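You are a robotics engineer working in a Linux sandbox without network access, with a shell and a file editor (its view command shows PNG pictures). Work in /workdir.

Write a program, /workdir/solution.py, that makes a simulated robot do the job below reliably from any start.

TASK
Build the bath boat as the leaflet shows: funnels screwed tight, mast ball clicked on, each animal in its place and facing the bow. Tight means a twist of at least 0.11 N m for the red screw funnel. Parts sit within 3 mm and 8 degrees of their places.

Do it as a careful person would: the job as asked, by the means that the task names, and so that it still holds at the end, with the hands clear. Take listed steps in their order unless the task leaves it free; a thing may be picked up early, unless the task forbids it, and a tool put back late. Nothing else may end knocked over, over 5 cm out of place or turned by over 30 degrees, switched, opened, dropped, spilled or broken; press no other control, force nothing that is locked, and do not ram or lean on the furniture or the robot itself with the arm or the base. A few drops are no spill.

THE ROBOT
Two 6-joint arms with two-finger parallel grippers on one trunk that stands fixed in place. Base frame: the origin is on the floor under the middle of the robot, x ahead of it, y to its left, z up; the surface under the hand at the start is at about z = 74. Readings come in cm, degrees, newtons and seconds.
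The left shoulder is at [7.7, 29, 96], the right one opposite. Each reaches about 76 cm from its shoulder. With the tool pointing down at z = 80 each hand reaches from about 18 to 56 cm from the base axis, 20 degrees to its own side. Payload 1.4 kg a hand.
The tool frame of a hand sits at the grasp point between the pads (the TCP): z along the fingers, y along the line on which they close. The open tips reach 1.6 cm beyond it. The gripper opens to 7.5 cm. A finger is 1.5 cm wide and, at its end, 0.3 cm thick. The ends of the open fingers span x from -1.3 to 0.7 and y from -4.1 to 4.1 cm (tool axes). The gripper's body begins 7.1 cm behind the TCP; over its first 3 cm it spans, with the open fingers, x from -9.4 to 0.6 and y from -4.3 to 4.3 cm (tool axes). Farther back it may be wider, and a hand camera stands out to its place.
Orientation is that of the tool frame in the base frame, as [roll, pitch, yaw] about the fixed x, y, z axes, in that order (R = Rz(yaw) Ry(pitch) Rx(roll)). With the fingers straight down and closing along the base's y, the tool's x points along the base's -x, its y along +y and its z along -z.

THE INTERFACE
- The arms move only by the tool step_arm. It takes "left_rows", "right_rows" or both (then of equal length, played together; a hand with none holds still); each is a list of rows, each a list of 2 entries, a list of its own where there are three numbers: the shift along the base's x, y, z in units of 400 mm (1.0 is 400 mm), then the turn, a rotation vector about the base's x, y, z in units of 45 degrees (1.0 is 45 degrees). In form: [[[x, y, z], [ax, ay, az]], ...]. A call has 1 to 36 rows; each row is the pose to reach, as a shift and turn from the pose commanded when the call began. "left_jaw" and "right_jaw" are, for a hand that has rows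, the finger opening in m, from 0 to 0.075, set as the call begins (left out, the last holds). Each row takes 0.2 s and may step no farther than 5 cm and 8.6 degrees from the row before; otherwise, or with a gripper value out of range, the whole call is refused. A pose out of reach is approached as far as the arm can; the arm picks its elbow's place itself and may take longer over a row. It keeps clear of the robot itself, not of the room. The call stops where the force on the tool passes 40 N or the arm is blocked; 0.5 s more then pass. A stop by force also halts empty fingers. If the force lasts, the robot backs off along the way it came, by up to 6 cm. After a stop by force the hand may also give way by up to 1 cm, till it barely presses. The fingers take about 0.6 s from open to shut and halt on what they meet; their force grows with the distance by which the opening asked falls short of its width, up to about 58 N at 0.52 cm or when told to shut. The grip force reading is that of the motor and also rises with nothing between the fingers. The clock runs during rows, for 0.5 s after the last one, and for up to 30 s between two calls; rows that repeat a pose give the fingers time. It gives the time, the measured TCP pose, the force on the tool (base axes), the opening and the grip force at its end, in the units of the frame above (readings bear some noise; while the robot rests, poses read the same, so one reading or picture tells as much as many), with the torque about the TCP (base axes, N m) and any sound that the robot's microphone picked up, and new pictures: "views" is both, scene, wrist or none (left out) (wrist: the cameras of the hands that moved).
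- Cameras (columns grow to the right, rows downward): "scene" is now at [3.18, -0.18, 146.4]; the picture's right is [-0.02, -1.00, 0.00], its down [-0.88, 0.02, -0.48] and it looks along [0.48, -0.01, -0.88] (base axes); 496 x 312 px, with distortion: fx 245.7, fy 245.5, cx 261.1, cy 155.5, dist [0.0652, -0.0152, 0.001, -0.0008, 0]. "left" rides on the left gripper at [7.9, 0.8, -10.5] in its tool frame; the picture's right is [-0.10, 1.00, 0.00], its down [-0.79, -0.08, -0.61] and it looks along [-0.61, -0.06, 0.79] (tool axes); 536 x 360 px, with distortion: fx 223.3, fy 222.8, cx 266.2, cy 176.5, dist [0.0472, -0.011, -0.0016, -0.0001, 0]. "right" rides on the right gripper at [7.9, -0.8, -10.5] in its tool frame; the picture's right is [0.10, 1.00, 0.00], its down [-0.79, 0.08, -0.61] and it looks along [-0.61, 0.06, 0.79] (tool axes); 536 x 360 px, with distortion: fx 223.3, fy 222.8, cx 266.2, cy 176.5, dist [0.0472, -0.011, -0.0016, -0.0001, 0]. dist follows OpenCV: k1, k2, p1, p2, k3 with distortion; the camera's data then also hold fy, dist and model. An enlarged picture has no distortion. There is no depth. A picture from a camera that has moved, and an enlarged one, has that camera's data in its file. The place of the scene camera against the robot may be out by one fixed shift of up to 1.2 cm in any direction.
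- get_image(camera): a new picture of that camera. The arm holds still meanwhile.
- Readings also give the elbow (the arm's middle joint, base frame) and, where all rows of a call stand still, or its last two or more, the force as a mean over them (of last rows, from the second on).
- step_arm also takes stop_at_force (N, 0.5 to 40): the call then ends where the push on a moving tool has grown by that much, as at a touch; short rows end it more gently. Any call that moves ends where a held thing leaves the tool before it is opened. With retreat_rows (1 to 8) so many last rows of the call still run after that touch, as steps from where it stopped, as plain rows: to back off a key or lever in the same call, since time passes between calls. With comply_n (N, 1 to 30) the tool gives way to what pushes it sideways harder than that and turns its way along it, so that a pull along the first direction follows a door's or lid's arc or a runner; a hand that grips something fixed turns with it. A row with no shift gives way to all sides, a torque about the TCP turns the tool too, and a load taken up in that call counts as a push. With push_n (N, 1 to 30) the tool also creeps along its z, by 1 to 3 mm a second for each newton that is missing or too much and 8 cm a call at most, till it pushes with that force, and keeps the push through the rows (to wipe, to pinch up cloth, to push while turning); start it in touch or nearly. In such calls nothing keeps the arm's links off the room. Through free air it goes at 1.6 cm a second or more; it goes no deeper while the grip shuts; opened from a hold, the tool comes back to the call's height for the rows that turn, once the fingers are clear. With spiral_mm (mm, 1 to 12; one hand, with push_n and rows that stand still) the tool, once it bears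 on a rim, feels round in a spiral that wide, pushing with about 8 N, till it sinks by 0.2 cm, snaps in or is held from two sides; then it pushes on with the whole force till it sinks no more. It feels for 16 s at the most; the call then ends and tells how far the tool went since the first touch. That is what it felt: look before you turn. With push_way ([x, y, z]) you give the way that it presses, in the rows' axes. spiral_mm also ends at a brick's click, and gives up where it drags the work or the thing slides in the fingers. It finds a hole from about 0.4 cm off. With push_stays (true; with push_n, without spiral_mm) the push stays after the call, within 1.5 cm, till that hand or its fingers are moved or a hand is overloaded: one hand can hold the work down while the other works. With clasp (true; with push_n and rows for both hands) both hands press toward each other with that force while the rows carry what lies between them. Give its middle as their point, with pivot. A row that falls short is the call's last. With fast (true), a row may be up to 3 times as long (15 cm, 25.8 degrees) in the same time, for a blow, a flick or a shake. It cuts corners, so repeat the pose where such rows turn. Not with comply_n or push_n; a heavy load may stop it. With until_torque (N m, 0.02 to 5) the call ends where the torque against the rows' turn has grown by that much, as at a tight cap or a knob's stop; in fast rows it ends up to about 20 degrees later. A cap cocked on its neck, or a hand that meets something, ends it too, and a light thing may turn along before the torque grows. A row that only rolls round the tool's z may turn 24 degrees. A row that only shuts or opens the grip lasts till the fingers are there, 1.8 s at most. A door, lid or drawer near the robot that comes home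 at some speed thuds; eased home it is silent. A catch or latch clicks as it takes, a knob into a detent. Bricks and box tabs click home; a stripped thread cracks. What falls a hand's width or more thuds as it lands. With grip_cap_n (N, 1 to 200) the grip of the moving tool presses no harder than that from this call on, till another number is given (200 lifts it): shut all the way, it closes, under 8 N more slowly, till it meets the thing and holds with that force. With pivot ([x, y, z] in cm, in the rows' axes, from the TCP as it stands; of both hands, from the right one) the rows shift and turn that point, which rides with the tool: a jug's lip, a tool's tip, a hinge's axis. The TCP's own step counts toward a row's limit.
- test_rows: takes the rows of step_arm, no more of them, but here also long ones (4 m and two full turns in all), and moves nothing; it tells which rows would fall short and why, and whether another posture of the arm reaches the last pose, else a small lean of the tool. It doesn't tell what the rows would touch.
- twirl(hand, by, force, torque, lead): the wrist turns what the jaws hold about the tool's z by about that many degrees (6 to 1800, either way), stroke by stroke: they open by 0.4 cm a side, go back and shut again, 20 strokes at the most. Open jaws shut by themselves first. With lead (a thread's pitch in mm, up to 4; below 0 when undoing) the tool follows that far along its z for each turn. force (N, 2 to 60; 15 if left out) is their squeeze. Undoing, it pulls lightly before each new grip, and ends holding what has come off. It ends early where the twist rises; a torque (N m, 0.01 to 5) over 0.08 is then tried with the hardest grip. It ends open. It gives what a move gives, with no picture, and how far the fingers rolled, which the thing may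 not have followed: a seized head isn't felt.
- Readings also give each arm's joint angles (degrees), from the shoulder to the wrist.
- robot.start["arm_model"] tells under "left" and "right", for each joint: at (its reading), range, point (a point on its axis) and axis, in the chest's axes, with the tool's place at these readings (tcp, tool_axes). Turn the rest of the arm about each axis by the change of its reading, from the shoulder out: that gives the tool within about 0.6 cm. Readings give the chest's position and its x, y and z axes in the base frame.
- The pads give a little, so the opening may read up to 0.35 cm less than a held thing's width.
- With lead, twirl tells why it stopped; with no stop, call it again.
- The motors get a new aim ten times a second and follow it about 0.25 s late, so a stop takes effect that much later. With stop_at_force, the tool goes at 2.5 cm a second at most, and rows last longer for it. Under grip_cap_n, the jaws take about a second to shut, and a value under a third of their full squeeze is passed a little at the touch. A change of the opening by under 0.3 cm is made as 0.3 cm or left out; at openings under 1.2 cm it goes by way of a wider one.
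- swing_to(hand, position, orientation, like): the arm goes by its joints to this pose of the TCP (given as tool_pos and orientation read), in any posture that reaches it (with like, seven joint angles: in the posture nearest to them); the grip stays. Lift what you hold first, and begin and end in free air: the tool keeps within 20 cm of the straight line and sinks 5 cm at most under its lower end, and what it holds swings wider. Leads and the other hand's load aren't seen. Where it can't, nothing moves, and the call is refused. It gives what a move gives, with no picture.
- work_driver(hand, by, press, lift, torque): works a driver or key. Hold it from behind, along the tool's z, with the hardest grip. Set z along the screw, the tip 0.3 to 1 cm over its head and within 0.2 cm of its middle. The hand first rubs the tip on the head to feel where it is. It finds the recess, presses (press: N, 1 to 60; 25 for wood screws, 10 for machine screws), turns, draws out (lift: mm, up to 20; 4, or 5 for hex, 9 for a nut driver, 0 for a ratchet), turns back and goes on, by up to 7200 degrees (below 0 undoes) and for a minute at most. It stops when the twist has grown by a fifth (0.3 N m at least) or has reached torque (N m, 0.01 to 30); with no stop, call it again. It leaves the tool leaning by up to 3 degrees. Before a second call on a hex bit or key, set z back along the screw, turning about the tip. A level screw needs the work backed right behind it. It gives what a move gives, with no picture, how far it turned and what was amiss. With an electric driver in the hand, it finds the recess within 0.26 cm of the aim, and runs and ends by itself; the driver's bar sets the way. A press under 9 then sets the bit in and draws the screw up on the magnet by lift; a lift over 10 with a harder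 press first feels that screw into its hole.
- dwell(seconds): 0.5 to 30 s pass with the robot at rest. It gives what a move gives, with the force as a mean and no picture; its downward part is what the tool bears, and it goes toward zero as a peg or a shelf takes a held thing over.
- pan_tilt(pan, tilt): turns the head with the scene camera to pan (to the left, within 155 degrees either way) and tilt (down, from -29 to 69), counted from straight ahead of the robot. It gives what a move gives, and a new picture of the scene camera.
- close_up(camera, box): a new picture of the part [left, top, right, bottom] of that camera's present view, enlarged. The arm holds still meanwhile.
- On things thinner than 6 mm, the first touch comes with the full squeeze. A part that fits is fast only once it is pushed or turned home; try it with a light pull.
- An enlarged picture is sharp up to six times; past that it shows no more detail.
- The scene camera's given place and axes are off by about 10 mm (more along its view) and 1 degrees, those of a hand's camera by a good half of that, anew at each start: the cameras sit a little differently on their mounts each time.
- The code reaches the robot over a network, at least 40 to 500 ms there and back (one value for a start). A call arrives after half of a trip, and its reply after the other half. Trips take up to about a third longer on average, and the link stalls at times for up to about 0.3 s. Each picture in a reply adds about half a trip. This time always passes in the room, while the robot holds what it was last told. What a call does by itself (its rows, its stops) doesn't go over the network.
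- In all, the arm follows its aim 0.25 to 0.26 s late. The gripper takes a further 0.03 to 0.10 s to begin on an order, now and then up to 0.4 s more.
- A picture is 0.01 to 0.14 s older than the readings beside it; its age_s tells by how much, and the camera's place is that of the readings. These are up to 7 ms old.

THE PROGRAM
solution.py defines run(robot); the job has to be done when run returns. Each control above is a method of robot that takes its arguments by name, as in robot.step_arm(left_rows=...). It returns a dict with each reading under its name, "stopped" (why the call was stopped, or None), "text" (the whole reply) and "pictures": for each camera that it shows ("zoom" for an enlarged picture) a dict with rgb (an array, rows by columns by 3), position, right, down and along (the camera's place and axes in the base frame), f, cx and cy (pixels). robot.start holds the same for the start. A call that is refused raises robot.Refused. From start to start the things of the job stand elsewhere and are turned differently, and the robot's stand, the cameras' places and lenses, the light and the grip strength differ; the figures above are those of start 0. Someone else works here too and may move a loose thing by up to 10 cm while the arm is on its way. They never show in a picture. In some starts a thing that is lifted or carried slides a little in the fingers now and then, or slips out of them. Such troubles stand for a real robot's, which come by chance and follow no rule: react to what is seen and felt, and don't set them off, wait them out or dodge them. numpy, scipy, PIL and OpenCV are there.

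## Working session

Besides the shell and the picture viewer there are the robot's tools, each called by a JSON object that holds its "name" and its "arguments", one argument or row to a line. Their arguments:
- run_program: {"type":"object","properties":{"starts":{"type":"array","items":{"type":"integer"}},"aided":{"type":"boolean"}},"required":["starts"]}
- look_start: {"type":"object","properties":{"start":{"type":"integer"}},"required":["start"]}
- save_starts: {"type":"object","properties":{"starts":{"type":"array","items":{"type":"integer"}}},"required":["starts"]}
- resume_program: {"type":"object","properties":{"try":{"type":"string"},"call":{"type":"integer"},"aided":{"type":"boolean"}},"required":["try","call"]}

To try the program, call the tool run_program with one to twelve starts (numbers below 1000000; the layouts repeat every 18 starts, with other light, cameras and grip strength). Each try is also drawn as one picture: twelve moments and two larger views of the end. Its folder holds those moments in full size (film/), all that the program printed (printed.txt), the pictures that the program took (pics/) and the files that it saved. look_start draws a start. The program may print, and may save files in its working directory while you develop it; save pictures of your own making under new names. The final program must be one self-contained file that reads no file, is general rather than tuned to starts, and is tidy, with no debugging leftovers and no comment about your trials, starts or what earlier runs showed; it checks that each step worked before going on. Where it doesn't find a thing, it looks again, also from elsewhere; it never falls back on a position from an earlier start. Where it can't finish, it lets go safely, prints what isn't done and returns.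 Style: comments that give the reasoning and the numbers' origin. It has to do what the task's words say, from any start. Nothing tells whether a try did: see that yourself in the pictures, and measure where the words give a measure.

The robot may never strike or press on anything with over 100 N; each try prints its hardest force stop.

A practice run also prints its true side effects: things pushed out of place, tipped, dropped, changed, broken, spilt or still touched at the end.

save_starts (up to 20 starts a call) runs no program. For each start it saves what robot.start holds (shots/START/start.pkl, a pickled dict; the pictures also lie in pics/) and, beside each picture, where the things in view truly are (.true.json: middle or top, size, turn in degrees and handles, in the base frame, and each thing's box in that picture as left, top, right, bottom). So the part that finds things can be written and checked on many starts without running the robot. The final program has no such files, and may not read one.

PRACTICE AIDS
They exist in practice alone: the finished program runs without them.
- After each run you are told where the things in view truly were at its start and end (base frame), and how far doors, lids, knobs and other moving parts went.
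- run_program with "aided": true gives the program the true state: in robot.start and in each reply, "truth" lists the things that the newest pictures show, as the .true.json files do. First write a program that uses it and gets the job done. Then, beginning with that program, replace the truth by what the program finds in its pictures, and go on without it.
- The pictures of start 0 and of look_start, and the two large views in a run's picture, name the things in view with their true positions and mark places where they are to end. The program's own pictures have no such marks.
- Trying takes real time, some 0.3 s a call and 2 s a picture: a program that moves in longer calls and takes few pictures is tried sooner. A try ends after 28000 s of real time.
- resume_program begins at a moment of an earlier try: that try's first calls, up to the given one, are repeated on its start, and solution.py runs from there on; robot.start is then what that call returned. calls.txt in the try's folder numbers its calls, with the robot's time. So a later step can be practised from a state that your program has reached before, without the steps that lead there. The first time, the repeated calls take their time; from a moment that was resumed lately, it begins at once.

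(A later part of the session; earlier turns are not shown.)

```bash
cd /workdir; cat src/50_room.py src/55_bench.py src/60_planner.py
```

```text
# --------------------------------------------------------------------------
# Keeping clear. The arm is a set of spheres. Everything else is a set of columns that rise
# from the table, so a pose that is clear can also be left straight upward.
# A column is a row of x, y, cos and sin of its yaw, top, half length, half width, corner radius.
# --------------------------------------------------------------------------

# The robot's own crossbar and the feet of its arms.
ROBOT_COLUMNS = np.array([(4, 0, 1, 0, 92, 9.5, 38, 0), (6, 30, 1, 0, 103, 5.5, 5.5, 5.5),
                          (6, -30, 1, 0, 103, 5.5, 5.5, 5.5)], np.float32)


def hand_spheres():
    """Rows of x, y, z, radius and finger (1, -1, or 0 for the rest), with the fingers shut.
    The body's and the camera's spheres are half a centimetre oversize."""
    rows = []
    for z, count in ((1.42, 2), (0.9, 3), (0.3, 3), (-0.5, 3), (-1.4, 4), (-2.5, 4), (-3.9, 4), (-5.6, 4)):
        back, front, inner, outer = [np.interp(z, FINGER[:, 0], column) for column in FINGER.T[1:]]
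        thick = max((outer - inner) / 2, 0.16)
        for x, r in zip(np.linspace(front - thick, back + 0.2, count), np.linspace(thick, 0.2, count)):
            rows += [(x, side * (inner + r), z, r, side) for side in (1, -1)]
    rows += [(x, y, -8.7, 2.0, 0) for x in (-7.9, -5.5, -3.2, -0.9) for y in (-3.2, -1.1, 1.1, 3.2)]
    rows += [(-4.4, 0, z, r, 0) for z, r in ((-13, 3.9), (-18, 4.5), (-24, 5))]
    rows += [(x, 0, z, 1.5, 0) for x, z in ((1, -12.7), (3.3, -12.2), (5.6, -11.7))]
    rows += [(8.3, y, -12, 1.8, 0) for y in (0.9, -0.9)] + [(7.6, 0, -10.6, 1, 0)]
    return np.array(rows, np.float32)


HAND = hand_spheres()


def part_columns(part):
    T = part.T
    if lean_of(T) > 15:
        points = part.points()
        middle = (points.min(0) + points.max(0)) / 2
        r = np.linalg.norm(points[:, :2] - middle[:2], axis=1).max()
        return np.array([(middle[0], middle[1], 1, 0, points[:, 2].max(), r, r, r)], np.float32)
    blocks = part.kind.blocks
    tops = apply(T, blocks[:, [0, 1, 3]])
    return np.column_stack([tops[:, :2], np.tile(unit(T[:2, 0]), (len(blocks), 1)), tops[:, 2],
                            blocks[:, 4:]]).astype(np.float32)


def hand_middles(T, opening):
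    """The middles of the hand's spheres at many poses: poses x spheres x 3."""
    local = HAND[:, :3] + np.zeros((len(T), 1, 3))
    local[..., 1] += np.reshape(opening, (-1, 1)) * HAND[:, 4] / 2
    return local @ T[:, :3, :3].transpose(0, 2, 1) + T[:, None, :3, 3]


def arm_spheres(arm, q, opening, load=None):
    """Middles and radii of the hand, the forearm and a held part, at many postures."""
    true = q + arm.errors[:6]
    T, joints = arm.footing() @ arm.linkage.forward(true), apply(arm.footing(), arm.linkage.joints(true))
    forearm = joints[:, 2:3] + np.array([0.25, 0.5, 0.75])[:, None] * (joints[:, 1:2] - joints[:, 2:3])
    middles, radii = [hand_middles(T, opening), forearm], [HAND[:, 3], [5, 5, 5]]
    if load is not None:
        middles.append(apply(load.local, load.kind.points) @ T[:, :3, :3].transpose(0, 2, 1) + T[:, None, :3, 3])
        radii.append(np.full(len(load.kind.points), 0.1))
    return np.concatenate(middles, 1).astype(np.float32), np.concatenate(radii).astype(np.float32)


def arm_columns(arm):
    """The other arm as an obstacle."""
    middles, radii = arm_spheres(arm, arm.q[None], arm.opening)
    large = radii > 1.4
    r = radii[large] + 1
    columns = np.column_stack([middles[0, large, :2], r * 0 + 1, r * 0, middles[0, large, 2] + r, r, r, r])
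    return np.vstack([columns, (*arm.hand.T[:2, 3], 1, 0, arm.hand.T[2, 3] + 3, 4, 4, 4)]).astype(np.float32)


def clearance(middles, radii, columns, horizon=3.0):
    """For each posture the least distance (cm) to a column, up to the horizon."""
    least = np.full(len(middles), horizon, np.float32)
    low, high = (middles - radii[:, None]).min(0), (middles + radii[:, None]).max(0)
    for x, y, c, s, top, long, wide, corner in columns:
        extent = math.hypot(long, wide) + horizon
        near = np.flatnonzero((low[:, 0] < x + extent) & (high[:, 0] > x - extent) & (low[:, 1] < y + extent)
                              & (high[:, 1] > y - extent) & (low[:, 2] < top + horizon))
        if len(near):
            dx, dy, dz = (middles[:, near] - np.float32([x, y, top])).transpose(2, 0, 1)
            u, v = np.abs(c * dx + s * dy) - (long - corner), np.abs(c * dy - s * dx) - (wide - corner)
            side = np.hypot(np.maximum(u, 0), np.maximum(v, 0)) + np.minimum(np.maximum(u, v), 0) - corner
            d = np.hypot(np.maximum(side, 0), np.maximum(dz, 0)) + np.minimum(np.maximum(side, dz), 0)
            least = np.minimum(least, (d - radii[near]).min(1))
    return least


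def over_table(middles, radii):
    return (middles[..., 2] - radii).min(1) - TABLE


def lifted(arm, q, rise):
    """The posture that much higher; at the edge of the reach it draws in as it rises."""
    linkage = arm.linkage
    poses = np.tile(raised(linkage.forward(q), rise), (100, 1, 1))
    poses[:, :3, 3] -= np.outer(np.arange(100) * 0.15, turns(2, q[0])[:, 0])
    options = linkage.backward(poses)
    bent = options[:, 2] > min(q[2] - 1e-3, math.radians(18))
    return np.clip(options[bent.argmax() if bent.any() else -1], np.minimum(linkage.LOW, q), np.maximum(linkage.HIGH, q))


def route(arm, goal, columns, wanted=2.5):
    """Corners of a way to the goal: up, across by the joints, and down. The lowest way that
    keeps the wanted distance (cm) is taken."""

    def room(a, b, n):
        middles, radii = arm_spheres(arm, np.linspace(a, b, n), arm.opening, arm.held)
        return np.minimum(clearance(middles, radii, columns, wanted + 1), over_table(middles, radii))

    def climbs(q):
        """Postures above an end; on the way up nothing may come nearer than it is there."""
        found, least = [(0, q)], min(room(q, q, 1)[0], wanted / 2) - 0.35
        for rise in (2, 4, 7, 10, 13, 16, 20, 24):
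            top = lifted(arm, q, rise)
            if room(found[-1][1], top, 4).min() < least:
                break
            found.append((rise, top))
        return found

    ups, downs = climbs(arm.target), climbs(goal)
    best = (-np.inf, None)
    for i, k in sorted(np.ndindex(len(ups), len(downs)), key=lambda pair: ups[pair[0]][0] + downs[pair[1]][0]):
        spare = room(ups[i][1], downs[k][1], 36).min()
        if spare > best[0] + 0.1:
            best = spare, [top for _, top in ups[1:i + 1] + downs[k::-1]]
        if spare >= wanted:
            break
    if best[0] < 0.4:
        raise Trouble(f'the {arm.side} arm has no clear way')
    return best[1]
# --------------------------------------------------------------------------
# The workplace: arms, cameras and parts, and how they are measured against each other
# --------------------------------------------------------------------------

PLAY = np.radians([0.12, 0.08, 0.08, 0.12, 0.15, 0.15])   # of each joint, left over after calibration


class Bench:
    def __init__(self, robot):
        self.robot = robot
        self.arms = [Arm(robot, 'left'), Arm(robot, 'right')]
        for arm in self.arms:
            arm.eye = Eye(robot, arm.side, arm.camera, robot.start['pictures'][arm.side])
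        self.kinds = all_kinds()
        self.parts = [Part(name, self.kinds[name]) for name in list(self.kinds) + ['funnel', 'buoy']]
        self.hull, self.deck = self.parts[:2]
        self.walls = np.zeros((0, 8), np.float32)
        self.head = self.plan = self.first_seen = None
        self.front = None   # the table reaches at least this near, since parts stood there

    def other(self, arm):
        return self.arms[arm is self.arms[0]]

    def arm_things(self):
        return [thing for arm in self.arms for thing in [arm.hand, arm.forearm] + arm.fingers]

    def scenery(self):
        return self.arm_things() + [part for part in self.parts if part.known]

    def columns(self, arm, without=(), other_arm=True):
        """Everything that is in this arm's way."""
        parts = [part for part in self.parts if part.known and part is not arm.held and part not in without]
        return np.vstack([ROBOT_COLUMNS, self.walls] + [part_columns(part) for part in parts]
                         + ([arm_columns(self.other(arm))] if other_arm else []))

    def go(self, arm, q, wanted=2.5):
        if np.abs(q - arm.target).max() > 1e-3:
            arm.travel(route(arm, q, self.columns(arm), wanted), 2.2 if arm.held else 3.2)

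    def park(self, arm):
        """Beside the table's near corner, where the arm hides nothing."""
        self.go(arm, arm.linkage.backward(hand_pose((22, 46 * arm.sign, 98), 45 * arm.sign, 15)))

    def hand_doubt(self, arm, scale=1.0):
        J = arm.jacobian(arm.q) * PLAY
        return scale ** 2 * (J @ J.T + spread(0.03, 0.05))

    def survey(self):
        """Look over the table with the head's camera for all parts whose places aren't known."""
        self.plan = survey(self.head, self.parts, self.arm_things())

    # ---- calibration ----

    def set_up(self):
        """The hands are centimetres from where they are read, and the cameras sit askew. All of
        that is measured first, with the deck and the hull as landmarks."""
        for arm in self.arms:
            self.park(arm)
        data = self.robot.pan_tilt(pan=0, tilt=55)['pictures']['scene']
        self.head = Eye(self.robot, 'scene', Frame(camera_pose(data)), data)
        self.survey()
        if not (self.hull.known and self.deck.known):
            raise Trouble("the hull or the deck isn't to be seen")
        self.walls = self.plan.walls(self.scenery())
        self.first_seen = [self.deck.local, self.hull.local]
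        sightings = []
        for arm in self.arms:
            for number, q in enumerate(self.viewpoints(arm)):
                self.go(arm, q, 4)
                arm.stroke(arm.modelled(q))
                if number == 0:
                    self.find_mount(arm)
                sightings += self.sight_landmarks(arm, first=not any(s[0] is arm for s in sightings))
                self.adjust(sightings)
            self.park(arm)
        if min(sum(s[0] is arm for s in sightings) for arm in self.arms) < 3:
            raise Trouble("a hand's camera didn't recognise the deck")
        self.align_head()
        self.front = min(part.points()[:, 0].min() for part in self.parts if part.known and not part.kind.grey)

    def viewpoints(self, arm, count=7):
        """Postures, as unlike as may be, with the deck or the hull in the part of the picture
        that the fingers leave free."""
        random = np.random.default_rng(0)
        columns = self.columns(arm)
        found = []
        for number in range(1500):
            landmark = self.deck if number % 3 else self.hull
            camera = hand_pose((0, 0, 0), arm.sign * random.uniform(-140, 50), random.uniform(-5, 45)) \
                @ pose(R=about('x', random.uniform(-15, 15))) @ arm.nominal_mount
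            sight = camera[:3, :3] @ unit(np.array([0, -0.27, 1]))
            camera[:3, 3] = apply(landmark.T, landmark.kind.middle) - sight * random.uniform(22, 30)
            q = arm.linkage.backward(camera @ inverse(arm.nominal_mount))
            if arm.linkage.margin(q) > 6 and q[2] > 0.45 and sight[2] < -0.7:
                found.append((q, landmark is self.deck))
        q = np.array([entry[0] for entry in found])
        middles, radii = arm_spheres(arm, q, 7.5)
        clear = (clearance(middles, radii, columns, 6) > 5) & (over_table(middles, radii) > 9)
        of_deck = np.array([entry[1] for entry in found])[clear]
        q = q[clear]
        weights = np.array([2, 2, 1.5, 0.7, 0.7, 0.5])
        chosen = [q[of_deck][np.argmin(np.abs(q[of_deck] - np.median(q[of_deck], 0)) @ weights)]]
        while len(chosen) < count:
            chosen.append(q[np.argmax(np.min([np.linalg.norm((q - c) * weights, axis=1) for c in chosen], 0))])
        return chosen[:1] + sorted(chosen[1:], key=lambda posture: posture[5])

    def find_mount(self, arm):
        """Where the camera sits on the hand, from the outlines of the hand's own fingers."""
        views = []
        for opening in (2.0, 7.5):
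            arm.set_jaws(opening, 5)
            fingers = [Frame(finger.local, shape=finger.shape) for finger in arm.fingers]
            views.append((arm.eye.whole(), arm.eye.zoom([apply(arm.hand.T, (-1, y, 0)) for y in (-5, 5)]), fingers))
        body = Frame(np.eye(4), shape=arm.hand.shape)
        mount = Frame(arm.nominal_mount)
        for whole, close, _ in views:
            whole.frame = close.frame = mount
        best = None
        for start in (0, -0.6, 0.6):   # along the fingers the fit has false minima
            mount.local = shifted(arm.nominal_mount, (0, 0, start))
            Fit({mount: spread(0.6, 0.01)}, [(view[:1], view[2], [body]) for view in views], (1.3, 1, 0.7, 0.45, 0.3))
            fit = Fit({mount: spread(0.3, 0.3)}, [(view[:2], view[2], [body]) for view in views], (0.2, 0.1, 0.05))
            support = np.mean([fit.support(finger)[0] for view in views for finger in view[2]])
            trace('mount', arm, fit, mount, support)
            if best is None or support > best[0]:
                best = support, mount.local
        arm.camera.local = best[1]

    def sight_landmarks(self, arm, first):
        """The deck's and the hull's poses in the hand's axes, with their doubts."""
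        picture, scenery, landmarks = arm.eye.whole(), self.scenery(), [self.deck, self.hull]
        if first:
            truth = self.deck.local
            results = seek(picture, self.deck, scenery, 6, range(-12, 13, 3), 0.25)
            if not results:
                return []
            arm.hand.local = truth @ inverse(results[0][1]) @ arm.hand.local
            Fit({arm.hand: spread(1, 4)}, [([picture], landmarks[:1], scenery)], (2.6, 1.8, 1.1, 0.7))
        else:
            Fit({arm.hand: self.hand_doubt(arm, 4)}, [([picture], landmarks, scenery)], (1.6, 0.9))
        seen = []
        for landmark in landmarks:
            probe, others = Frame(landmark.T, shape=landmark.shape), [it for it in scenery if it is not landmark]
            fit = Fit({probe: spread(1, 3)}, [([picture], [probe], others)], (0.9, 0.45, 0.2), 400)
            support, count = fit.support(probe)
            trace('landmark', arm, fit, landmark, support, count)
            if support > 0.55 and count > 120:
                seen.append((landmark, inverse(arm.hand.T) @ probe.T, fit.doubt(probe) * 2 + spread(0.01, 0.03)))
        return [(arm, arm.q, seen)] if seen else []

    def adjust(self, sightings):
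        """Least squares for both arms' errors and the places of the two landmarks."""
        landmarks, flat, m = [self.deck, self.hull], [0, 1, 5], len(Arm.ERROR_SPREAD)
        prior = np.concatenate([Arm.ERROR_SPREAD] * 2 + [(1.2, 1.2, 0.015)] * 2)
        for _ in range(4):
            now = np.concatenate([arm.errors - Arm.USUAL_ERRORS for arm in self.arms]
                                 + [difference(a.local, b)[flat] for a, b in zip(landmarks, self.first_seen)])
            H, g, misses = np.diag(prior ** -2.0), -now / prior ** 2, []
            for arm, q, seen in sightings:
                hand, n = arm.modelled(q), 6 * len(seen)
                r, J, C = np.zeros(n), np.zeros((n, len(prior))), np.zeros((n, n))
                columns = m * self.arms.index(arm) + np.arange(m)
                for k, (landmark, relative, doubt) in enumerate(seen):
                    rows, T = slice(6 * k, 6 * k + 6), hand @ relative
                    r[rows], C[rows, rows] = difference(landmark.T, T), doubt
                    J[rows, columns] = arm.error_jacobian(q, T[:3, 3])
                    J[rows, 2 * m + 3 * landmarks.index(landmark) + np.arange(3)] = -np.eye(6)[:, flat]
                play = J[:, columns[:6]] * PLAY
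                W = np.linalg.inv(C + play @ play.T)
                misses.append(r @ W @ r / n)
                W /= 1 + misses[-1] / 4   # a bad sighting counts less
                H, g = H + J.T @ W @ J, g + J.T @ W @ r
            step = np.linalg.solve(H, g)
            for arm, change in zip(self.arms, step[:2 * m].reshape(2, m)):
                arm.errors = arm.errors + change
            for landmark, change in zip(landmarks, step[2 * m:].reshape(2, 3)):
                landmark.local = nudged(landmark.local, np.eye(6)[:, flat] @ change)
        for arm in self.arms:
            arm.update_frames()
        trace('adjust', self, misses)

    def align_head(self):
        """Fit the head's camera to the landmarks, and put the other parts where it then sees them."""
        camera, landmarks = self.head.frame, [self.deck, self.hull]
        loose = [part for part in self.parts if part.known and part not in landmarks]
        pixels = [self.head.lens.project(part.T[:3, 3]) for part in loose]
        before = camera.local
        camera.local = self.deck.local @ inverse(self.first_seen[0]) @ camera.local
        picture = self.head.zoom(np.vstack([part.points() for part in landmarks]), 2)
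        fit = Fit({camera: spread(1, 1)}, [([picture], landmarks, self.scenery())], (1.4, 0.7, 0.3, 0.2), 500)
        for part, pixel in zip(loose, pixels):
            part.local = pose(self.head.lens.on_plane(pixel, TABLE), part.local[:3, :3])
        self.walls[:, :2] += (self.deck.local - self.first_seen[0])[:2, 3]
        trace('head', self, fit, before)
# --------------------------------------------------------------------------
# Choosing the arm and the grip
# --------------------------------------------------------------------------

SPARE = 0.7     # room (cm) beside each finger on the way to a part
RELEASE = 0.45  # and when it is let go
SWEEP = 180     # degrees of one screwing stroke


class Seat:
    """Where a part goes: a pose on its support (None: the table), and the height over that
    pose at which it first meets what it goes into or over, with its point (in its own axes) that does. It is let go when it has fall (cm) still to go."""

    def __init__(self, support, local, entry=0.0, point=(0, 0, 0), fall=0.0):
        self.support, self.local, self.entry, self.fall = support, local, entry, fall
        self.point = np.array(point, float)

    @property
    def T(self):
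        return self.local if self.support is None else self.support.T @ self.local


def drop_bad_grips(kind):
    """Keeps the grips in which the open hand touches neither the table nor the part itself.
    A hand that is only a little too low is raised."""
    lowest = (hand_middles(kind.grips, kind.widths)[..., 2] - HAND[:, 3]).min(1)
    for poses in (kind.approaches, kind.grips):
        poses[:, 2, 3] += np.clip(0.08 - lowest, 0, None)
    middles = hand_middles(kind.approaches, kind.widths + 2 * RELEASE)
    good = (clearance(middles, HAND[:, 3], part_columns(Part('', kind))) > 0) & (lowest > -0.2)
    for name in ('approaches', 'grips', 'widths', 'costs'):
        setattr(kind, name, getattr(kind, name)[good])


def posture_costs(arm, poses, openings, columns, rise):
    """What speaks against each hand pose (inf: it can't be taken). The hand must also get
    to rise (cm) above it."""
    q, above = arm.postures(poses), poses.copy()
    above[..., 2, 3] += rise
    above = arm.postures(above)
    margin = np.minimum(arm.linkage.margin(q), arm.linkage.margin(above))
    costs, good = np.full(margin.shape, np.inf), margin > 0
    if good.any():
        room = clearance(*arm_spheres(arm, q[good], np.broadcast_to(openings, good.shape)[good]), columns, 1.5)
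        # A nearly straight elbow is imprecise, and so is a wrist bent far to the side.
        costs[good] = (np.where(room < 0.12, np.inf, 2.5 * (1.5 - room) ** 2) + np.maximum(0, 1 - margin[good] / 8)
                       + np.maximum(0, 35 - np.degrees(above[good, 2])) / 8 + q[good, 4] ** 2
                       + 0.1 * q[good, 5] ** 2)
    return costs


class Planner(Bench):
    def __init__(self, robot):
        super().__init__(robot)
        for kind in self.kinds.values():
            if kind is not self.deck.kind:   # whose blocks leave out the sockets
                drop_bad_grips(kind)

    def free_arms(self):
        return [arm for arm in self.arms if arm.held is None]

    def holder(self, part):
        return next((arm for arm in self.arms if arm.held is part), None)

    def obstacles(self, arm, part):
        """The other arm counts only while it holds something else; otherwise it can make way."""
        return self.columns(arm, [part], self.other(arm).held not in (None, part))

    def pick_costs(self, arm, part, T):
        """A table of costs: the turns that leave the part as it is, by its grips."""
        kind = part.kind
        return kind.costs + posture_costs(arm, T @ kind.turns[:, None] @ kind.approaches,
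                                          np.minimum(kind.widths + 2 * SPARE, 7.5), self.obstacles(arm, part), 0)

    def place_costs(self, arm, part, seat, anew=False):
        """The same for letting go. A part that is held has just the one grip, unless it is taken anew."""
        kind = part.kind
        grips, widths = kind.grips, kind.widths
        if part is arm.held and not anew:
            grips, widths = inverse(part.local)[None], arm.opening + 0.2
        costs = posture_costs(arm, raised(seat.T, seat.fall) @ kind.turns[:, None] @ grips,
                              np.minimum(widths + 2 * RELEASE, 7.5), self.obstacles(arm, part), seat.entry + 1 - seat.fall)
        if seat.support is None:
            return costs
        if part.name == 'funnel':   # from there the hand has to turn clockwise
            costs = np.mean([np.roll(costs, k, 0) for k in range(SWEEP // ROUND + 1)], 0)
        # A slanting hand sees the seat edge on, and its wrist gives way when it has to press.
        slant = np.degrees(np.arccos(np.clip(-grips[:, 2, 2], -1, 1)))
        return costs + (np.maximum(slant - (10 if part.name == 'ball' else 20), 0) / (4 if part.name == 'ball' else 8)) ** 2

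    def best_grip(self, part, seat, arms):
        """Cost, arm, and the numbers of the turn and of the grip that suit both ends."""
        options = []
        for arm in arms:
            costs = self.pick_costs(arm, part, part.T) + (self.place_costs(arm, part, seat).min(0) if seat else 0)
            options.append((costs.min(), arm, *np.unravel_index(costs.argmin(), costs.shape)))
        return min(options, key=lambda option: option[0])

    def free_places(self, part, xs, ys, yaws, without=()):
        """Poses on the table where the part could stand, and its distances from the others."""
        poses = np.array([upright(x, y, TABLE, yaw) for x in xs for y in ys for yaw in yaws])
        points = part.kind.points[part.kind.points[:, 2] < 6]
        points = (points @ poses[:, :3, :3].transpose(0, 2, 1) + poses[:, None, :3, 3]).astype(np.float32)
        columns = self.columns(self.arms[0], [part, *without], False)
        room = clearance(points, np.zeros(points.shape[1], np.float32), columns, 5)
        overhang = np.maximum(self.front - points[:, :, 0].min(1), 0)
        good = (room > 1) & (overhang <= part.kind.radius / 6)
        return poses[good], room[good]

    def stopover(self, part, seat):
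        """Where to put a part down and take it anew if no one grip suits both ends, and the cost."""
        kind, holder = part.kind, self.holder(part)
        yaws = [0] if kind.symmetry == ROUND else range(0, kind.symmetry, 15)
        poses, room = self.free_places(part, np.arange(self.front, 57, 2.5), np.arange(-42, 43, 3.0), yaws)
        arms = self.free_arms() + ([holder] if holder else [])
        first = {holder: 0} if holder else {arm: self.pick_costs(arm, part, part.T).min(0) for arm in arms}
        last = {arm: self.place_costs(arm, part, seat, anew=True).min(0) for arm in arms}
        best, tried = (np.inf, None), 0
        for k in np.argsort(np.random.default_rng(0).uniform(0, 2, len(poses)) - room):
            stop = Seat(None, poses[k])
            cost = min((costs + self.place_costs(arm, part, stop)).min() for arm, costs in first.items())
            cost += 0.1 * (5 - room[k]) ** 2
            if cost < best[0]:
                cost += min((costs + self.pick_costs(arm, part, stop.T)).min() for arm, costs in last.items())
                best = min(best, (cost, stop), key=lambda option: option[0])
            tried += 1
            if tried > 60 and best[0] < 4 + tried / 30 or tried > 600:
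                break
        return best

    def building_site(self):
        """Where the deck lay, or close by: broadside on, with the stern to the left, and near
        enough for the hands to come down straight on the mast's top and on the far socket."""
        x, y = self.first_seen[0][:2, 3]
        poses, room = self.free_places(self.hull, x + np.arange(-6, 12), y + np.arange(-12, 13, 1.5),
                                       (-102, -96, -90, -84, -78), [self.deck])
        if not len(poses):
            raise Trouble('there is no room to build the boat')
        costs = (0.3 * np.abs(poses[:, 0, 3] - 34) + 0.12 * np.abs(poses[:, 1, 3] + 3) + 2 * np.abs(poses[:, 0, 0])
                 + 0.35 * np.maximum(3.5 - room, 0) ** 2)
        return Seat(None, poses[costs.argmin()])

    def seat(self, part):
        hull, deck = self.hull, self.deck
        placed = {other.name: other for other in self.parts if other.done}
        second = part.name in placed
        animal, _, piece = part.name.partition(' ')
        if piece == 'body':
            return Seat(deck, upright(*SOCKETS[animal], DECK_TOP - SOCKET_DEPTH), SOCKET_DEPTH)
        if piece == 'head':
            body = placed[animal + ' body']
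            return Seat(body, pose((0, 0, body.kind.height - PEG)), PEG)
        if part.name == 'mast':
            return Seat(deck, pose((MAST_X, 0, DECK_TOP - SOCKET_DEPTH)), SOCKET_DEPTH)
        if part.name in ('buoy', 'pennant', 'ball'):
            z = {'buoy': 1.44 + 1.18 * second, 'pennant': 8.38, 'ball': 11.5}[part.name]
            return Seat(placed['mast'], pose((0, 0, z)), 12.7 - z)
        if part.name == 'ballast':
            return Seat(hull, pose((1.5, 0, 0.4)), 0.8)
        if part.name == 'wheel':
            return Seat(hull, pose((-16.8, 0, 1.06)), 1.72, (0, 0, 1.72), 0.8)
        x, z = {'deck': (0, 4.5), 'cabin': (-7.5, 4.5 + DECK_TOP), 'roof': (-7.5, 8.5 + DECK_TOP),
                'funnel': (POSTS[not second], 9.5 + DECK_TOP)}[part.name]
        return Seat(hull, pose((x, 0, z)), 12.3 - z, (-7.5 if part is deck else 0, 0, 0))
```

```bash
cd /workdir; cat src/65_watch.py src/70_handling.py src/80_job.py src/x_job.py; cat tools/go.sh tools/sum.sh tools/show.sh
```

```text
# --------------------------------------------------------------------------
# Measuring while working: the hand, what it holds and the boat against each other
# --------------------------------------------------------------------------

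def about_point(doubt, lever):
    """A doubt given about a point, as that of a frame whose origin lies lever from the point."""
    M = np.eye(6)
    M[:3, 3:] = np.cross(np.eye(3), lever).T
    return M @ doubt @ M.T


def grip_doubt(part, shift, turn):
    """Doubt of a held part's pose in the hand's axes: it turns about the pads."""
    return about_point(spread(shift, turn), part.local[:3, 3] - (0, 0, 1))


def levelled(T):
    return upright(T[0, 3], T[1, 3], TABLE, yaw_of(T))


def misfit(part, seat):
    """How far the part is from its seat: the shift of its entering point in the seat's axes,
    its lean and its turn."""
    T = inverse(seat.T) @ part.T
    turn = 0.0 if part.kind.symmetry == ROUND else wrapped(yaw_of(T), part.kind.symmetry)
    return apply(T, seat.point) - seat.point, lean_of(T), turn


class Watcher(Planner):
    def look(self, arm, points, head=True):
        """The hand's whole picture and its enlargement of the points; the head's as well."""
        return [arm.eye.whole(), arm.eye.zoom(points, 1)] + ([self.head.zoom(points, 4)] if head else [])

    def fit(self, arm, doubts, pictures, things, reaches):
        fit = Fit(doubts, [(pictures, things, self.scenery())], reaches, 160)
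        if arm.hand in doubts:
            arm.keep_drift()
        return fit

    def check_table(self):
        """Someone else works here too: are the loose parts that the head sees still in their places?"""
        blockers = [arm_spheres(arm, arm.q[None], arm.opening, arm.held) for arm in self.arms]
        middles = np.vstack([middles[0] for middles, _ in blockers]
                            + [np.linspace(*arm.linkage.joints(arm.q)[:2], 6) for arm in self.arms])
        radii = np.concatenate([radii for _, radii in blockers] + [[6] * 12]) + 1.5
        eye = self.head.frame.T[:3, 3]
        loose = [part for part in self.parts if part.known and part.parent is None and not part.done and np.all(
            np.linalg.norm(np.cross(middles - eye, unit(part.T[:3, 3] - eye)), axis=1) > radii + part.kind.girth)]
        for side in (1, -1):
            parts = [part for part in loose if side * part.T[1, 3] >= 0]
            picture = self.head.zoom(np.vstack([part.points() for part in parts]), 3) if parts else None
            for part in parts:
                share = colour_share(picture, part, self.scenery())
                trace('share', part, share, part.share)
                if share < 0.4 * part.share:
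                    part.known = False
                part.share = share
        if not all(part.known for part in loose):
            raise Trouble('something has been moved')

    def refind(self, arm, part):
        """With the hand over a loose part, see exactly where it stands. Someone may have moved it."""
        others, expected = self.scenery(), part.local
        if part.parent is None:
            merit = recognise(arm.eye.zoom(part.points(), 2), part, others, 1.8, 12 if part.kind.radius > 10 else 180,
                              {arm.hand: self.hand_doubt(arm, 1.5)} if part.kind.radius > 4.5 else None)
            arm.keep_drift()
        else:
            merit = self.locate(arm, part, spread(0.2, 3))
        trace('refind', part, merit, difference(part.local, expected))
        if merit < 0.35:
            part.known = False
            raise Trouble(f"the {part.name} isn't where it was")

    def see_load(self, arm, pictures):
        """Follow the held part in the fingers. If it no longer fits, it may have slid."""
        part = arm.held
        doubt = arm.load_doubt + grip_doubt(part, 0.02, 0.4)
        fit = self.fit(arm, {part: doubt}, pictures, [part], (0.3, 0.12, 0.05))
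        best = fit.support(part)[0], part.local, doubt
        if best[0] < (0.85 * arm.load_support or 0.65):
            fit.undo()
            start = part.local
            for slide, swing in ((0, 0), (0.5, 0), (0.2, 14), (0.2, -14), (0.2, 30), (0.2, -30)):
                if abs(swing) > 20 and best[0] > 0.6:
                    break
                part.local = pose((0, 0, 1 + slide), about('y', swing)) @ pose((0, 0, -1)) @ start
                wide = grip_doubt(part, (0.4, 0.15, 0.4), (4, 12, 8))
                fit = self.fit(arm, {part: wide}, pictures, [part], (0.7, 0.3, 0.12, 0.05))
                trace('slid?', part, fit.support(part)[0], difference(part.local, start))
                if fit.support(part)[0] > best[0] + 0.04:
                    best = fit.support(part)[0], part.local, wide
        arm.load_support, part.local, doubt = best
        trace('load', part, arm.load_support, fit)
        if arm.load_support < 0.3:
            part.known = False
            raise Trouble(f"the {part.name} isn't in the fingers")
        return doubt

    def boat_doubts(self, arm, support):
        """The boat may have been nudged, and each part on it has a little play."""
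        doubts = {arm.hand: self.hand_doubt(arm, 2)}
        for part in support.lineage() + [self.deck] * self.deck.done:
            if part is self.hull:
                part.local, doubts[part] = levelled(part.local), on_table(0.4, 2)
            else:
                part.local, doubts[part] = part.home, spread((0.04, 0.04, 0.02), (0.5, 0.5, 1.5))
        return doubts

    def measure(self, arm, seat, resting=False):
        """The held part against its seat. One camera is unsure of distances; where the part
        rests on the rim of its hole, that settles them."""
        part = arm.held
        near = np.linalg.norm(part.kind.points - seat.point, axis=1) < 6
        pictures = self.look(arm, np.vstack([part.points()[near], apply(raised(seat.T, seat.entry), [seat.point])]))
        doubt = self.see_load(arm, pictures[:2])
        doubts = self.boat_doubts(arm, seat.support)
        things = [frame for frame in doubts if frame is not arm.hand]
        self.fit(arm, doubts, pictures, things, (0.8, 0.3))
        doubts = {frame: value / 4 for frame, value in doubts.items()}
        if resting:
            up = seat.T[:3, 2] @ arm.hand.T[:3, :3]
            h = np.concatenate([up, np.cross(part.local[:3, :3] @ seat.point, up)])
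            gain = doubt @ h / (h @ doubt @ h + 0.03 ** 2)
            part.local = nudged(part.local, gain * (seat.entry - misfit(part, seat)[0][2]))
            doubt = doubt - np.outer(gain, h @ doubt)
        fit = self.fit(arm, {part: doubt, **doubts}, pictures, [part] + things, (0.12, 0.05))
        arm.load_doubt = fit.doubt(part)
        trace('measure', part, *misfit(part, seat), ['%.2f' % fit.support(thing)[0] for thing in [part] + things],
              'drift', arm.drift, fit)

    def locate(self, arm, part, doubt):
        """A part on the boat, and the boat itself. Gives the share of its edges that were found."""
        pictures = self.look(arm, part.points())
        doubts = self.boat_doubts(arm, part.parent)
        things = [frame for frame in doubts if frame is not arm.hand]
        self.fit(arm, doubts, pictures, things, (0.8, 0.3))
        fit = self.fit(arm, {**doubts, part: doubt}, pictures, things + [part], (0.5, 0.2, 0.08))
        trace('locate', part, part.local, fit.support(part)[0], 'hull', fit.support(self.hull)[0], self.hull.T, fit)
        return fit.support(part)[0]

    def confirm(self, arm, part, seat):
        """After letting go: is the part where it should be?"""
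        if seat.support is None:
            part.local = levelled(part.local)
            fit = self.fit(arm, {arm.hand: self.hand_doubt(arm), part: on_table(0.5, 5)}, self.look(arm, part.points()),
                           [part], (0.5, 0.2, 0.08))
            support = fit.support(part)[0]
        else:
            support = self.locate(arm, part, spread(0.2, 3))
        shift, lean, turn = misfit(part, seat)
        trace('confirm', part, shift, lean, turn, support)
        if support < 0.45:
            part.known = False
            raise Trouble(f"the {part.name} isn't where it was put")
        if seat.support is not None and (length(shift) > 0.26 or lean > 7 or abs(turn) > 7):
            raise Trouble(f"the {part.name} isn't seated")
# --------------------------------------------------------------------------
# Picking and placing
# --------------------------------------------------------------------------

PITCH = 0.2          # of the funnels' thread (cm), from how far they sink with each turn
THREAD = 1.2         # and its length
TIGHT = 0.2          # N m: nearly twice what is asked, since the twist is read only roughly
ROLL_FRICTION = 0.08  # what the wrist's torque reads while it turns freely


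class Handler(Watcher):
    def make_way(self, arm):
        if self.other(arm).held is None:
            self.park(self.other(arm))

    def over(self, part, hand):
        """By how much the hand must rise for its fingertips to be level with the part's top."""
        return max(part.points()[:, 2].max() - apply(hand, (0, 0, 1.6))[2], 0) + 0.3

    def pick(self, part, seat, arms):
        """Takes the part with the arm and the grip that suit its seat."""
        kind = part.kind
        for _ in range(4):
            cost, arm, turn, k = self.best_grip(part, seat, arms)
            if cost == np.inf:
                raise Trouble(f'the {part.name} is out of reach')
            planned = part.T @ kind.turns[turn] @ kind.approaches[k]
            self.make_way(arm)
            self.go(arm, lifted(arm, arm.posture(planned), min(self.over(part, planned), 7) + 2.5))
            arm.set_jaws(kind.widths[k] + 2 * SPARE)
            arm.stroke(arm.modelled(arm.target))
            self.refind(arm, part)
            goal = part.T @ kind.turns[turn] @ kind.approaches[k]
            change = difference(goal, planned)
            if length(change[:3]) < 1.5 and length(change[3:]) < 0.25 and self.pick_costs(arm, part, part.T)[turn, k] < np.inf:
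                break
            arms = [arm] if self.best_grip(part, seat, [arm])[0] < cost + 2 else arms
        else:
            raise Trouble(f"the {part.name} doesn't keep still")
        q = arm.posture(goal)
        arm.stroke(arm.modelled(lifted(arm, q, self.over(part, goal) + 0.5)))
        arm.slide(arm.modelled(lifted(arm, q, 0.6)))
        arm.stroke(goal, free=False)
        miss = inverse(goal) @ arm.hand.T
        arm.settle()
        arm.set_jaws(0, 6, grip_cap_n=kind.squeeze)
        trace('grip', part, arm, cost, 'tilt', 180 - lean_of(goal), 'miss', miss[:3, 3], 'width', kind.widths[k], arm.opening,
              np.degrees(q).round())
        # The pads centre the part between them and square it up; the rest of the miss stays.
        stays = pose(miss[:3, 3] * (1, 0, 1), rotation(rotation_vector(miss[:3, :3]) * (0, 1, 0)))
        part.parent, part.local, arm.held = arm.hand, inverse(kind.grips[k] @ stays), part
        arm.free_bias, arm.load_width, arm.taken_at = arm.bias.copy(), arm.opening, arm.q
        arm.load_doubt, arm.load_support = grip_doubt(part, (0.15, 0.06, 0.15), (1.5, 2, 3)), 0.0
        if arm.opening < 0.6 * kind.widths[k] - 0.4:
            raise Trouble(f'the fingers missed the {part.name}')
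        arm.slide(arm.modelled(lifted(arm, arm.target, 3)))
        self.see_load(arm, self.look(arm, part.points(), False))
        return arm

    def let_go(self, arm, seat):
        """Opens just enough, and leaves straight upward."""
        part, arm.bias = arm.held, arm.free_bias
        arm.settle()
        arm.set_jaws(arm.opening + 0.2 + 2 * RELEASE)
        part.attach(seat.support)
        part.local = raised(part.local, -max(misfit(part, seat)[0][2], 0) if seat.fall else 0)
        arm.held = None
        arm.slide(arm.modelled(lifted(arm, arm.target, min(self.over(part, arm.hand.T), 7) + 1.5)))

    def place(self, arm, seat):
        part = arm.held
        costs = self.place_costs(arm, part, seat).ravel()
        if costs.min() == np.inf:
            raise Trouble(f"the {part.name} can't be put in place as it is held")
        turn = part.kind.turns[costs.argmin()]

        def goal(height, aside=(0, 0), yaw=0):
            """The hand's pose with the part that far over its seat."""
            return seat.T @ upright(*aside, height, yaw) @ turn @ inverse(part.local)

        self.make_way(arm)
        self.go(arm, lifted(arm, arm.posture(goal(seat.entry + 1)), 2))
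        if seat.support is None:
            arm.stroke(goal(1))
            self.see_load(arm, self.look(arm, part.points(), False))
            arm.stroke(goal(0.7))
            arm.slide(goal(-0.3), 0.3)
        else:
            part.home = seat.local @ turn
            self.hover(arm, seat, goal)
            {'funnel': self.screw, 'ball': self.click}.get(part.name, self.insert)(arm, seat, goal)
        self.let_go(arm, seat)
        self.confirm(arm, part, seat)

    def hover(self, arm, seat, goal):
        """Brings the held part to rest just over its seat."""
        part = arm.held
        for gap in (1.0, 0.7, 0.7, 0.7):
            arm.stroke(goal(seat.entry + gap), tip=apply(part.T, seat.point))
            self.measure(arm, seat)
            shift, lean, turn = misfit(part, seat)
            if gap < 1 and length(shift[:2]) < 0.15 and lean < 2 and abs(turn) < 2:
                break

    def enter(self, arm, seat, goal, entered):
        """Comes down, with 2 N at most, till the part has entered. A miss leaves it resting on
        the rim, where it is measured to aim better. Gives the aim that worked."""
        part, aside = arm.held, np.zeros(2)
        for attempt in range(16):
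            # The cameras may be half a millimetre out, so later tries feel round their aim.
            probe = 0.03 * math.sqrt(max(attempt - 2, 0)) * np.array([math.cos(2.4 * attempt), math.sin(2.4 * attempt)])
            arm.stroke(goal(seat.entry - 0.6, aside + probe), free=False, tip=apply(part.T, seat.point))
            trace('try', part, attempt, *misfit(part, seat), 'entry', seat.entry, 'aside', aside, probe)
            if misfit(part, seat)[0][2] > seat.entry - 0.36:
                self.measure(arm, seat, resting=True)
            shift = misfit(part, seat)[0]
            if entered(shift):
                return aside + probe
            aside -= np.clip(0.55 * (shift[:2] - probe), -0.15, 0.15)
        raise Trouble(f"the {part.name} doesn't find its place")

    def insert(self, arm, seat, goal):
        aside = self.enter(arm, seat, goal, lambda shift: shift[2] < seat.entry - 0.36)
        arm.slide(goal(seat.fall or -0.4, aside), 0.4)
        trace('down', arm.held, *misfit(arm.held, seat))

    def click(self, arm, seat, goal):
        """Presses the ball on, harder and harder till it is heard to take."""
        self.enter(arm, seat, goal, lambda shift: length(shift[:2]) < 0.1)
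        arm.settle()
        arm.set_jaws(0, 3, grip_cap_n=200)
        for force in range(4, 33, 4):
            reply = arm.bear([force - 2, force, force])
            trace('press', force, arm.force, *misfit(arm.held, seat), np.degrees(arm.q - arm.target).round(1))
            if 'click' in reply['text']:
                break
        arm.bear(np.linspace(force, 0, 5))
        self.measure(arm, seat)

    def screw(self, arm, seat, goal):
        """Runs the funnel down in half turns of the hand, then tightens it."""
        part, height = arm.held, THREAD
        self.enter(arm, seat, goal, lambda shift: length(shift[:2]) < 0.08)

        def turn(angles, **options):
            arm.follow([arm.posture(goal(height + PITCH * angle / 360, yaw=angle)) for angle in angles], **options)

        for stroke in range(24):
            yaw, seated = yaw_of(arm.hand.T), False
            try:   # slowly near the end, where the stop comes a quarter of a second late
                turn(np.linspace(0, -SWEEP, 24 if height > 0.3 else 46)[1:], force=1.5, until_torque=0.06)
            except Stopped:
                seated = True
            angle = wrapped(yaw_of(arm.hand.T) - yaw + 90) - 90
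            grip = part.local
            part.parent, part.local = seat.support, raised(seat.local, height + PITCH * angle / 360)
            support = self.locate(arm, part, spread((0.03, 0.03, 0.06), (0.5, 0.5, 0.01)))
            height, part.parent, part.local = misfit(part, seat)[0][2], arm.hand, grip
            trace('turn', angle, 'twist', arm.twist, 'height', height)
            arm.settle()
            arm.set_jaws(arm.load_width + 2 * SPARE)
            turn(np.linspace(angle, 0, 24))
            arm.stroke(goal(height))
            arm.settle()
            arm.set_jaws(0, 6, grip_cap_n=40 if seated else 12)
            # The boat would turn along at 0.13 N m; 10 N from above hold it for three times that.
            if seated and height < 0.25:
                arm.bear([3, 6, 10])
                twists = [0]
                for angle in range(-3, -90, -3):
                    turn([angle + 1.5, angle], force=10)
                    twists.append(arm.twist - ROLL_FRICTION)
                    trace('tighten', angle, arm.twist, arm.force, np.degrees(arm.q - arm.target).round(1))
                    if min(twists[-2:]) > TIGHT:
                        arm.settle()
                        arm.bear([6, 3, 0])
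                        return
                raise Trouble("the funnel doesn't get tight")
        raise Trouble("the funnel doesn't go down")
ORDER = (['wheel', 'ballast', 'deck', 'cabin', 'roof', 'funnel', 'funnel', 'mast', 'buoy', 'buoy', 'pennant', 'ball']
         + [f'{animal} {piece}' for piece in ('body', 'head') for animal in ('giraffe', 'lion', 'fox')])


class Builder(Handler):
    def move(self, part, seat):
        """From wherever the part stands to the seat, by way of a stopover if no one grip suits both."""
        for _ in range(4):
            arm = self.holder(part)
            if arm is None:
                cost, first = self.best_grip(part, seat, self.free_arms())[0], seat
                if cost > 8:
                    detour, stop = self.stopover(part, seat)
                    first = stop if detour + 5 < cost else seat
                arm = self.pick(part, first, self.free_arms())
            cost = self.place_costs(arm, part, seat).min()
            detour, stop = self.stopover(part, seat) if cost > 9 else (np.inf, None)
            if cost < detour + 5 or stop is None:
                return self.place(arm, seat)
            trace('stopover', part, stop.T, cost, detour)
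            self.place(arm, stop)
        raise Trouble(f'no grip brings the {part.name} to its place')

    def recover(self):
        """Back off, see what the hands still hold, and look for whatever is lost."""
        for arm in self.arms:
            part = arm.held
            if part is not None and (arm.opening < 0.6 * arm.load_width or not part.known):
                if arm.opening > 0.6 * arm.load_width:   # it holds something it can't make out: back where it was
                    self.go(arm, lifted(arm, arm.taken_at, 3))
                    arm.slide(arm.modelled(arm.taken_at))
                part.attach(None)
                part.known, arm.held, arm.bias = False, None, arm.free_bias
                arm.set_jaws(arm.load_width + 2 * SPARE)
            if arm.hand.T[2, 3] < TABLE + 22:
                arm.slide(arm.modelled(lifted(arm, arm.target, 3)))
        if not all(part.known for part in self.parts):
            for arm in self.arms:
                self.park(arm)
            self.survey()

    def persist(self, step):
        """Repeats a step till it has worked."""
        for attempt in range(4):
            try:
                if attempt:
                    self.recover()
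                return step()
            except Trouble as trouble:
                trace('TROUBLE', trouble)
                last = trouble
        raise last

    def bring_hull(self):
        right = self.holder(self.deck) or self.pick(self.deck, None, self.arms[1:])
        aside = lifted(right, right.target, 12)
        aside[0] = math.radians(-25)
        self.go(right, aside)
        self.move(self.hull, self.building_site())
        self.hull.done = True
        self.make_way(right)
        self.see_load(right, self.look(right, self.deck.points(), False))
        self.place(right, self.stopover(self.deck, self.seat(self.deck))[1])

    def install(self, name):
        self.check_table()
        parts = [part for part in self.parts if part.name == name and not part.done and part.known]
        if not parts:
            raise Trouble(f"the {name} isn't to be seen")
        part = min(parts, key=lambda part: (part.parent is None, part.T[0, 3]))
        self.move(part, self.seat(part))
        part.done = True
def run(robot):
    B,step=restore(robot)
    steps=[lambda:B.set_up(),lambda:B.persist(B.bring_hull)]+[lambda n=n:B.persist(lambda:B.install(n)) for n in ORDER]
    names=['setup','hull']+ORDER
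    for k in range(step,DEV.get('until',99)):
        if k>=len(steps): break
        log('=====',k,names[k])
        if names[k] in DEV.get('skip',[]): continue
        steps[k](); checkpoint(B,k+1)
#!/bin/bash
# go.sh 'json' : write dev.json and build the dev program
cd /workdir; echo "$1" > dev.json; python tools/build.py ${2:-src/x_job.py} src/dev.py; python -m pyflakes solution.py 2>/dev/null | grep -v "imported but unused\|redefinition" | head; python -c "import ast;ast.parse(open('solution.py').read())"
#!/bin/bash
# sum.sh RUN : one-line-per-step summary of all starts of a run
for d in /workdir/runs/$1_*; do echo "## $d"; python - $d <<'P'
import sys,re
L=open(sys.argv[1]+'/log.txt').read().split('\n'); out=[]; cur=None
for l in L:
    w=l.split()
    if '=====' in l: cur=[' '.join(w[4:]),0,0,[]]; out.append(cur)
    elif cur is None: continue
    elif len(w)>2 and w[2]=='try': cur[1]+=1
    elif len(w)>2 and w[2]=='stopover': cur[2]+=1
    elif 'TROUBLE' in l or 'Error' in l or 'REPLY' in l: cur[3].append('@'+w[0]+' '+' '.join(w[3:] if 'Error' not in l else w)[:90])
print('; '.join('%s%s%s%s'%(n,' t%d'%t if t>1 else '',' s%d'%s if s else '',' '+str(e) if e else '') for n,t,s,e in out if t>1 or s or e), '| last:',out[-1][0] if out else '',L[-2] if len(L)>1 else '')
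P
done
#!/bin/bash
# show.sh RUNDIR [grep -v pattern] [tail]
grep -v "^ \+File\|^    \|^$\|Traceback" /workdir/runs/$1*/log.txt | grep -v "${2:-zzzz}" | cut -c1-190 | tail -${3:-60}
```

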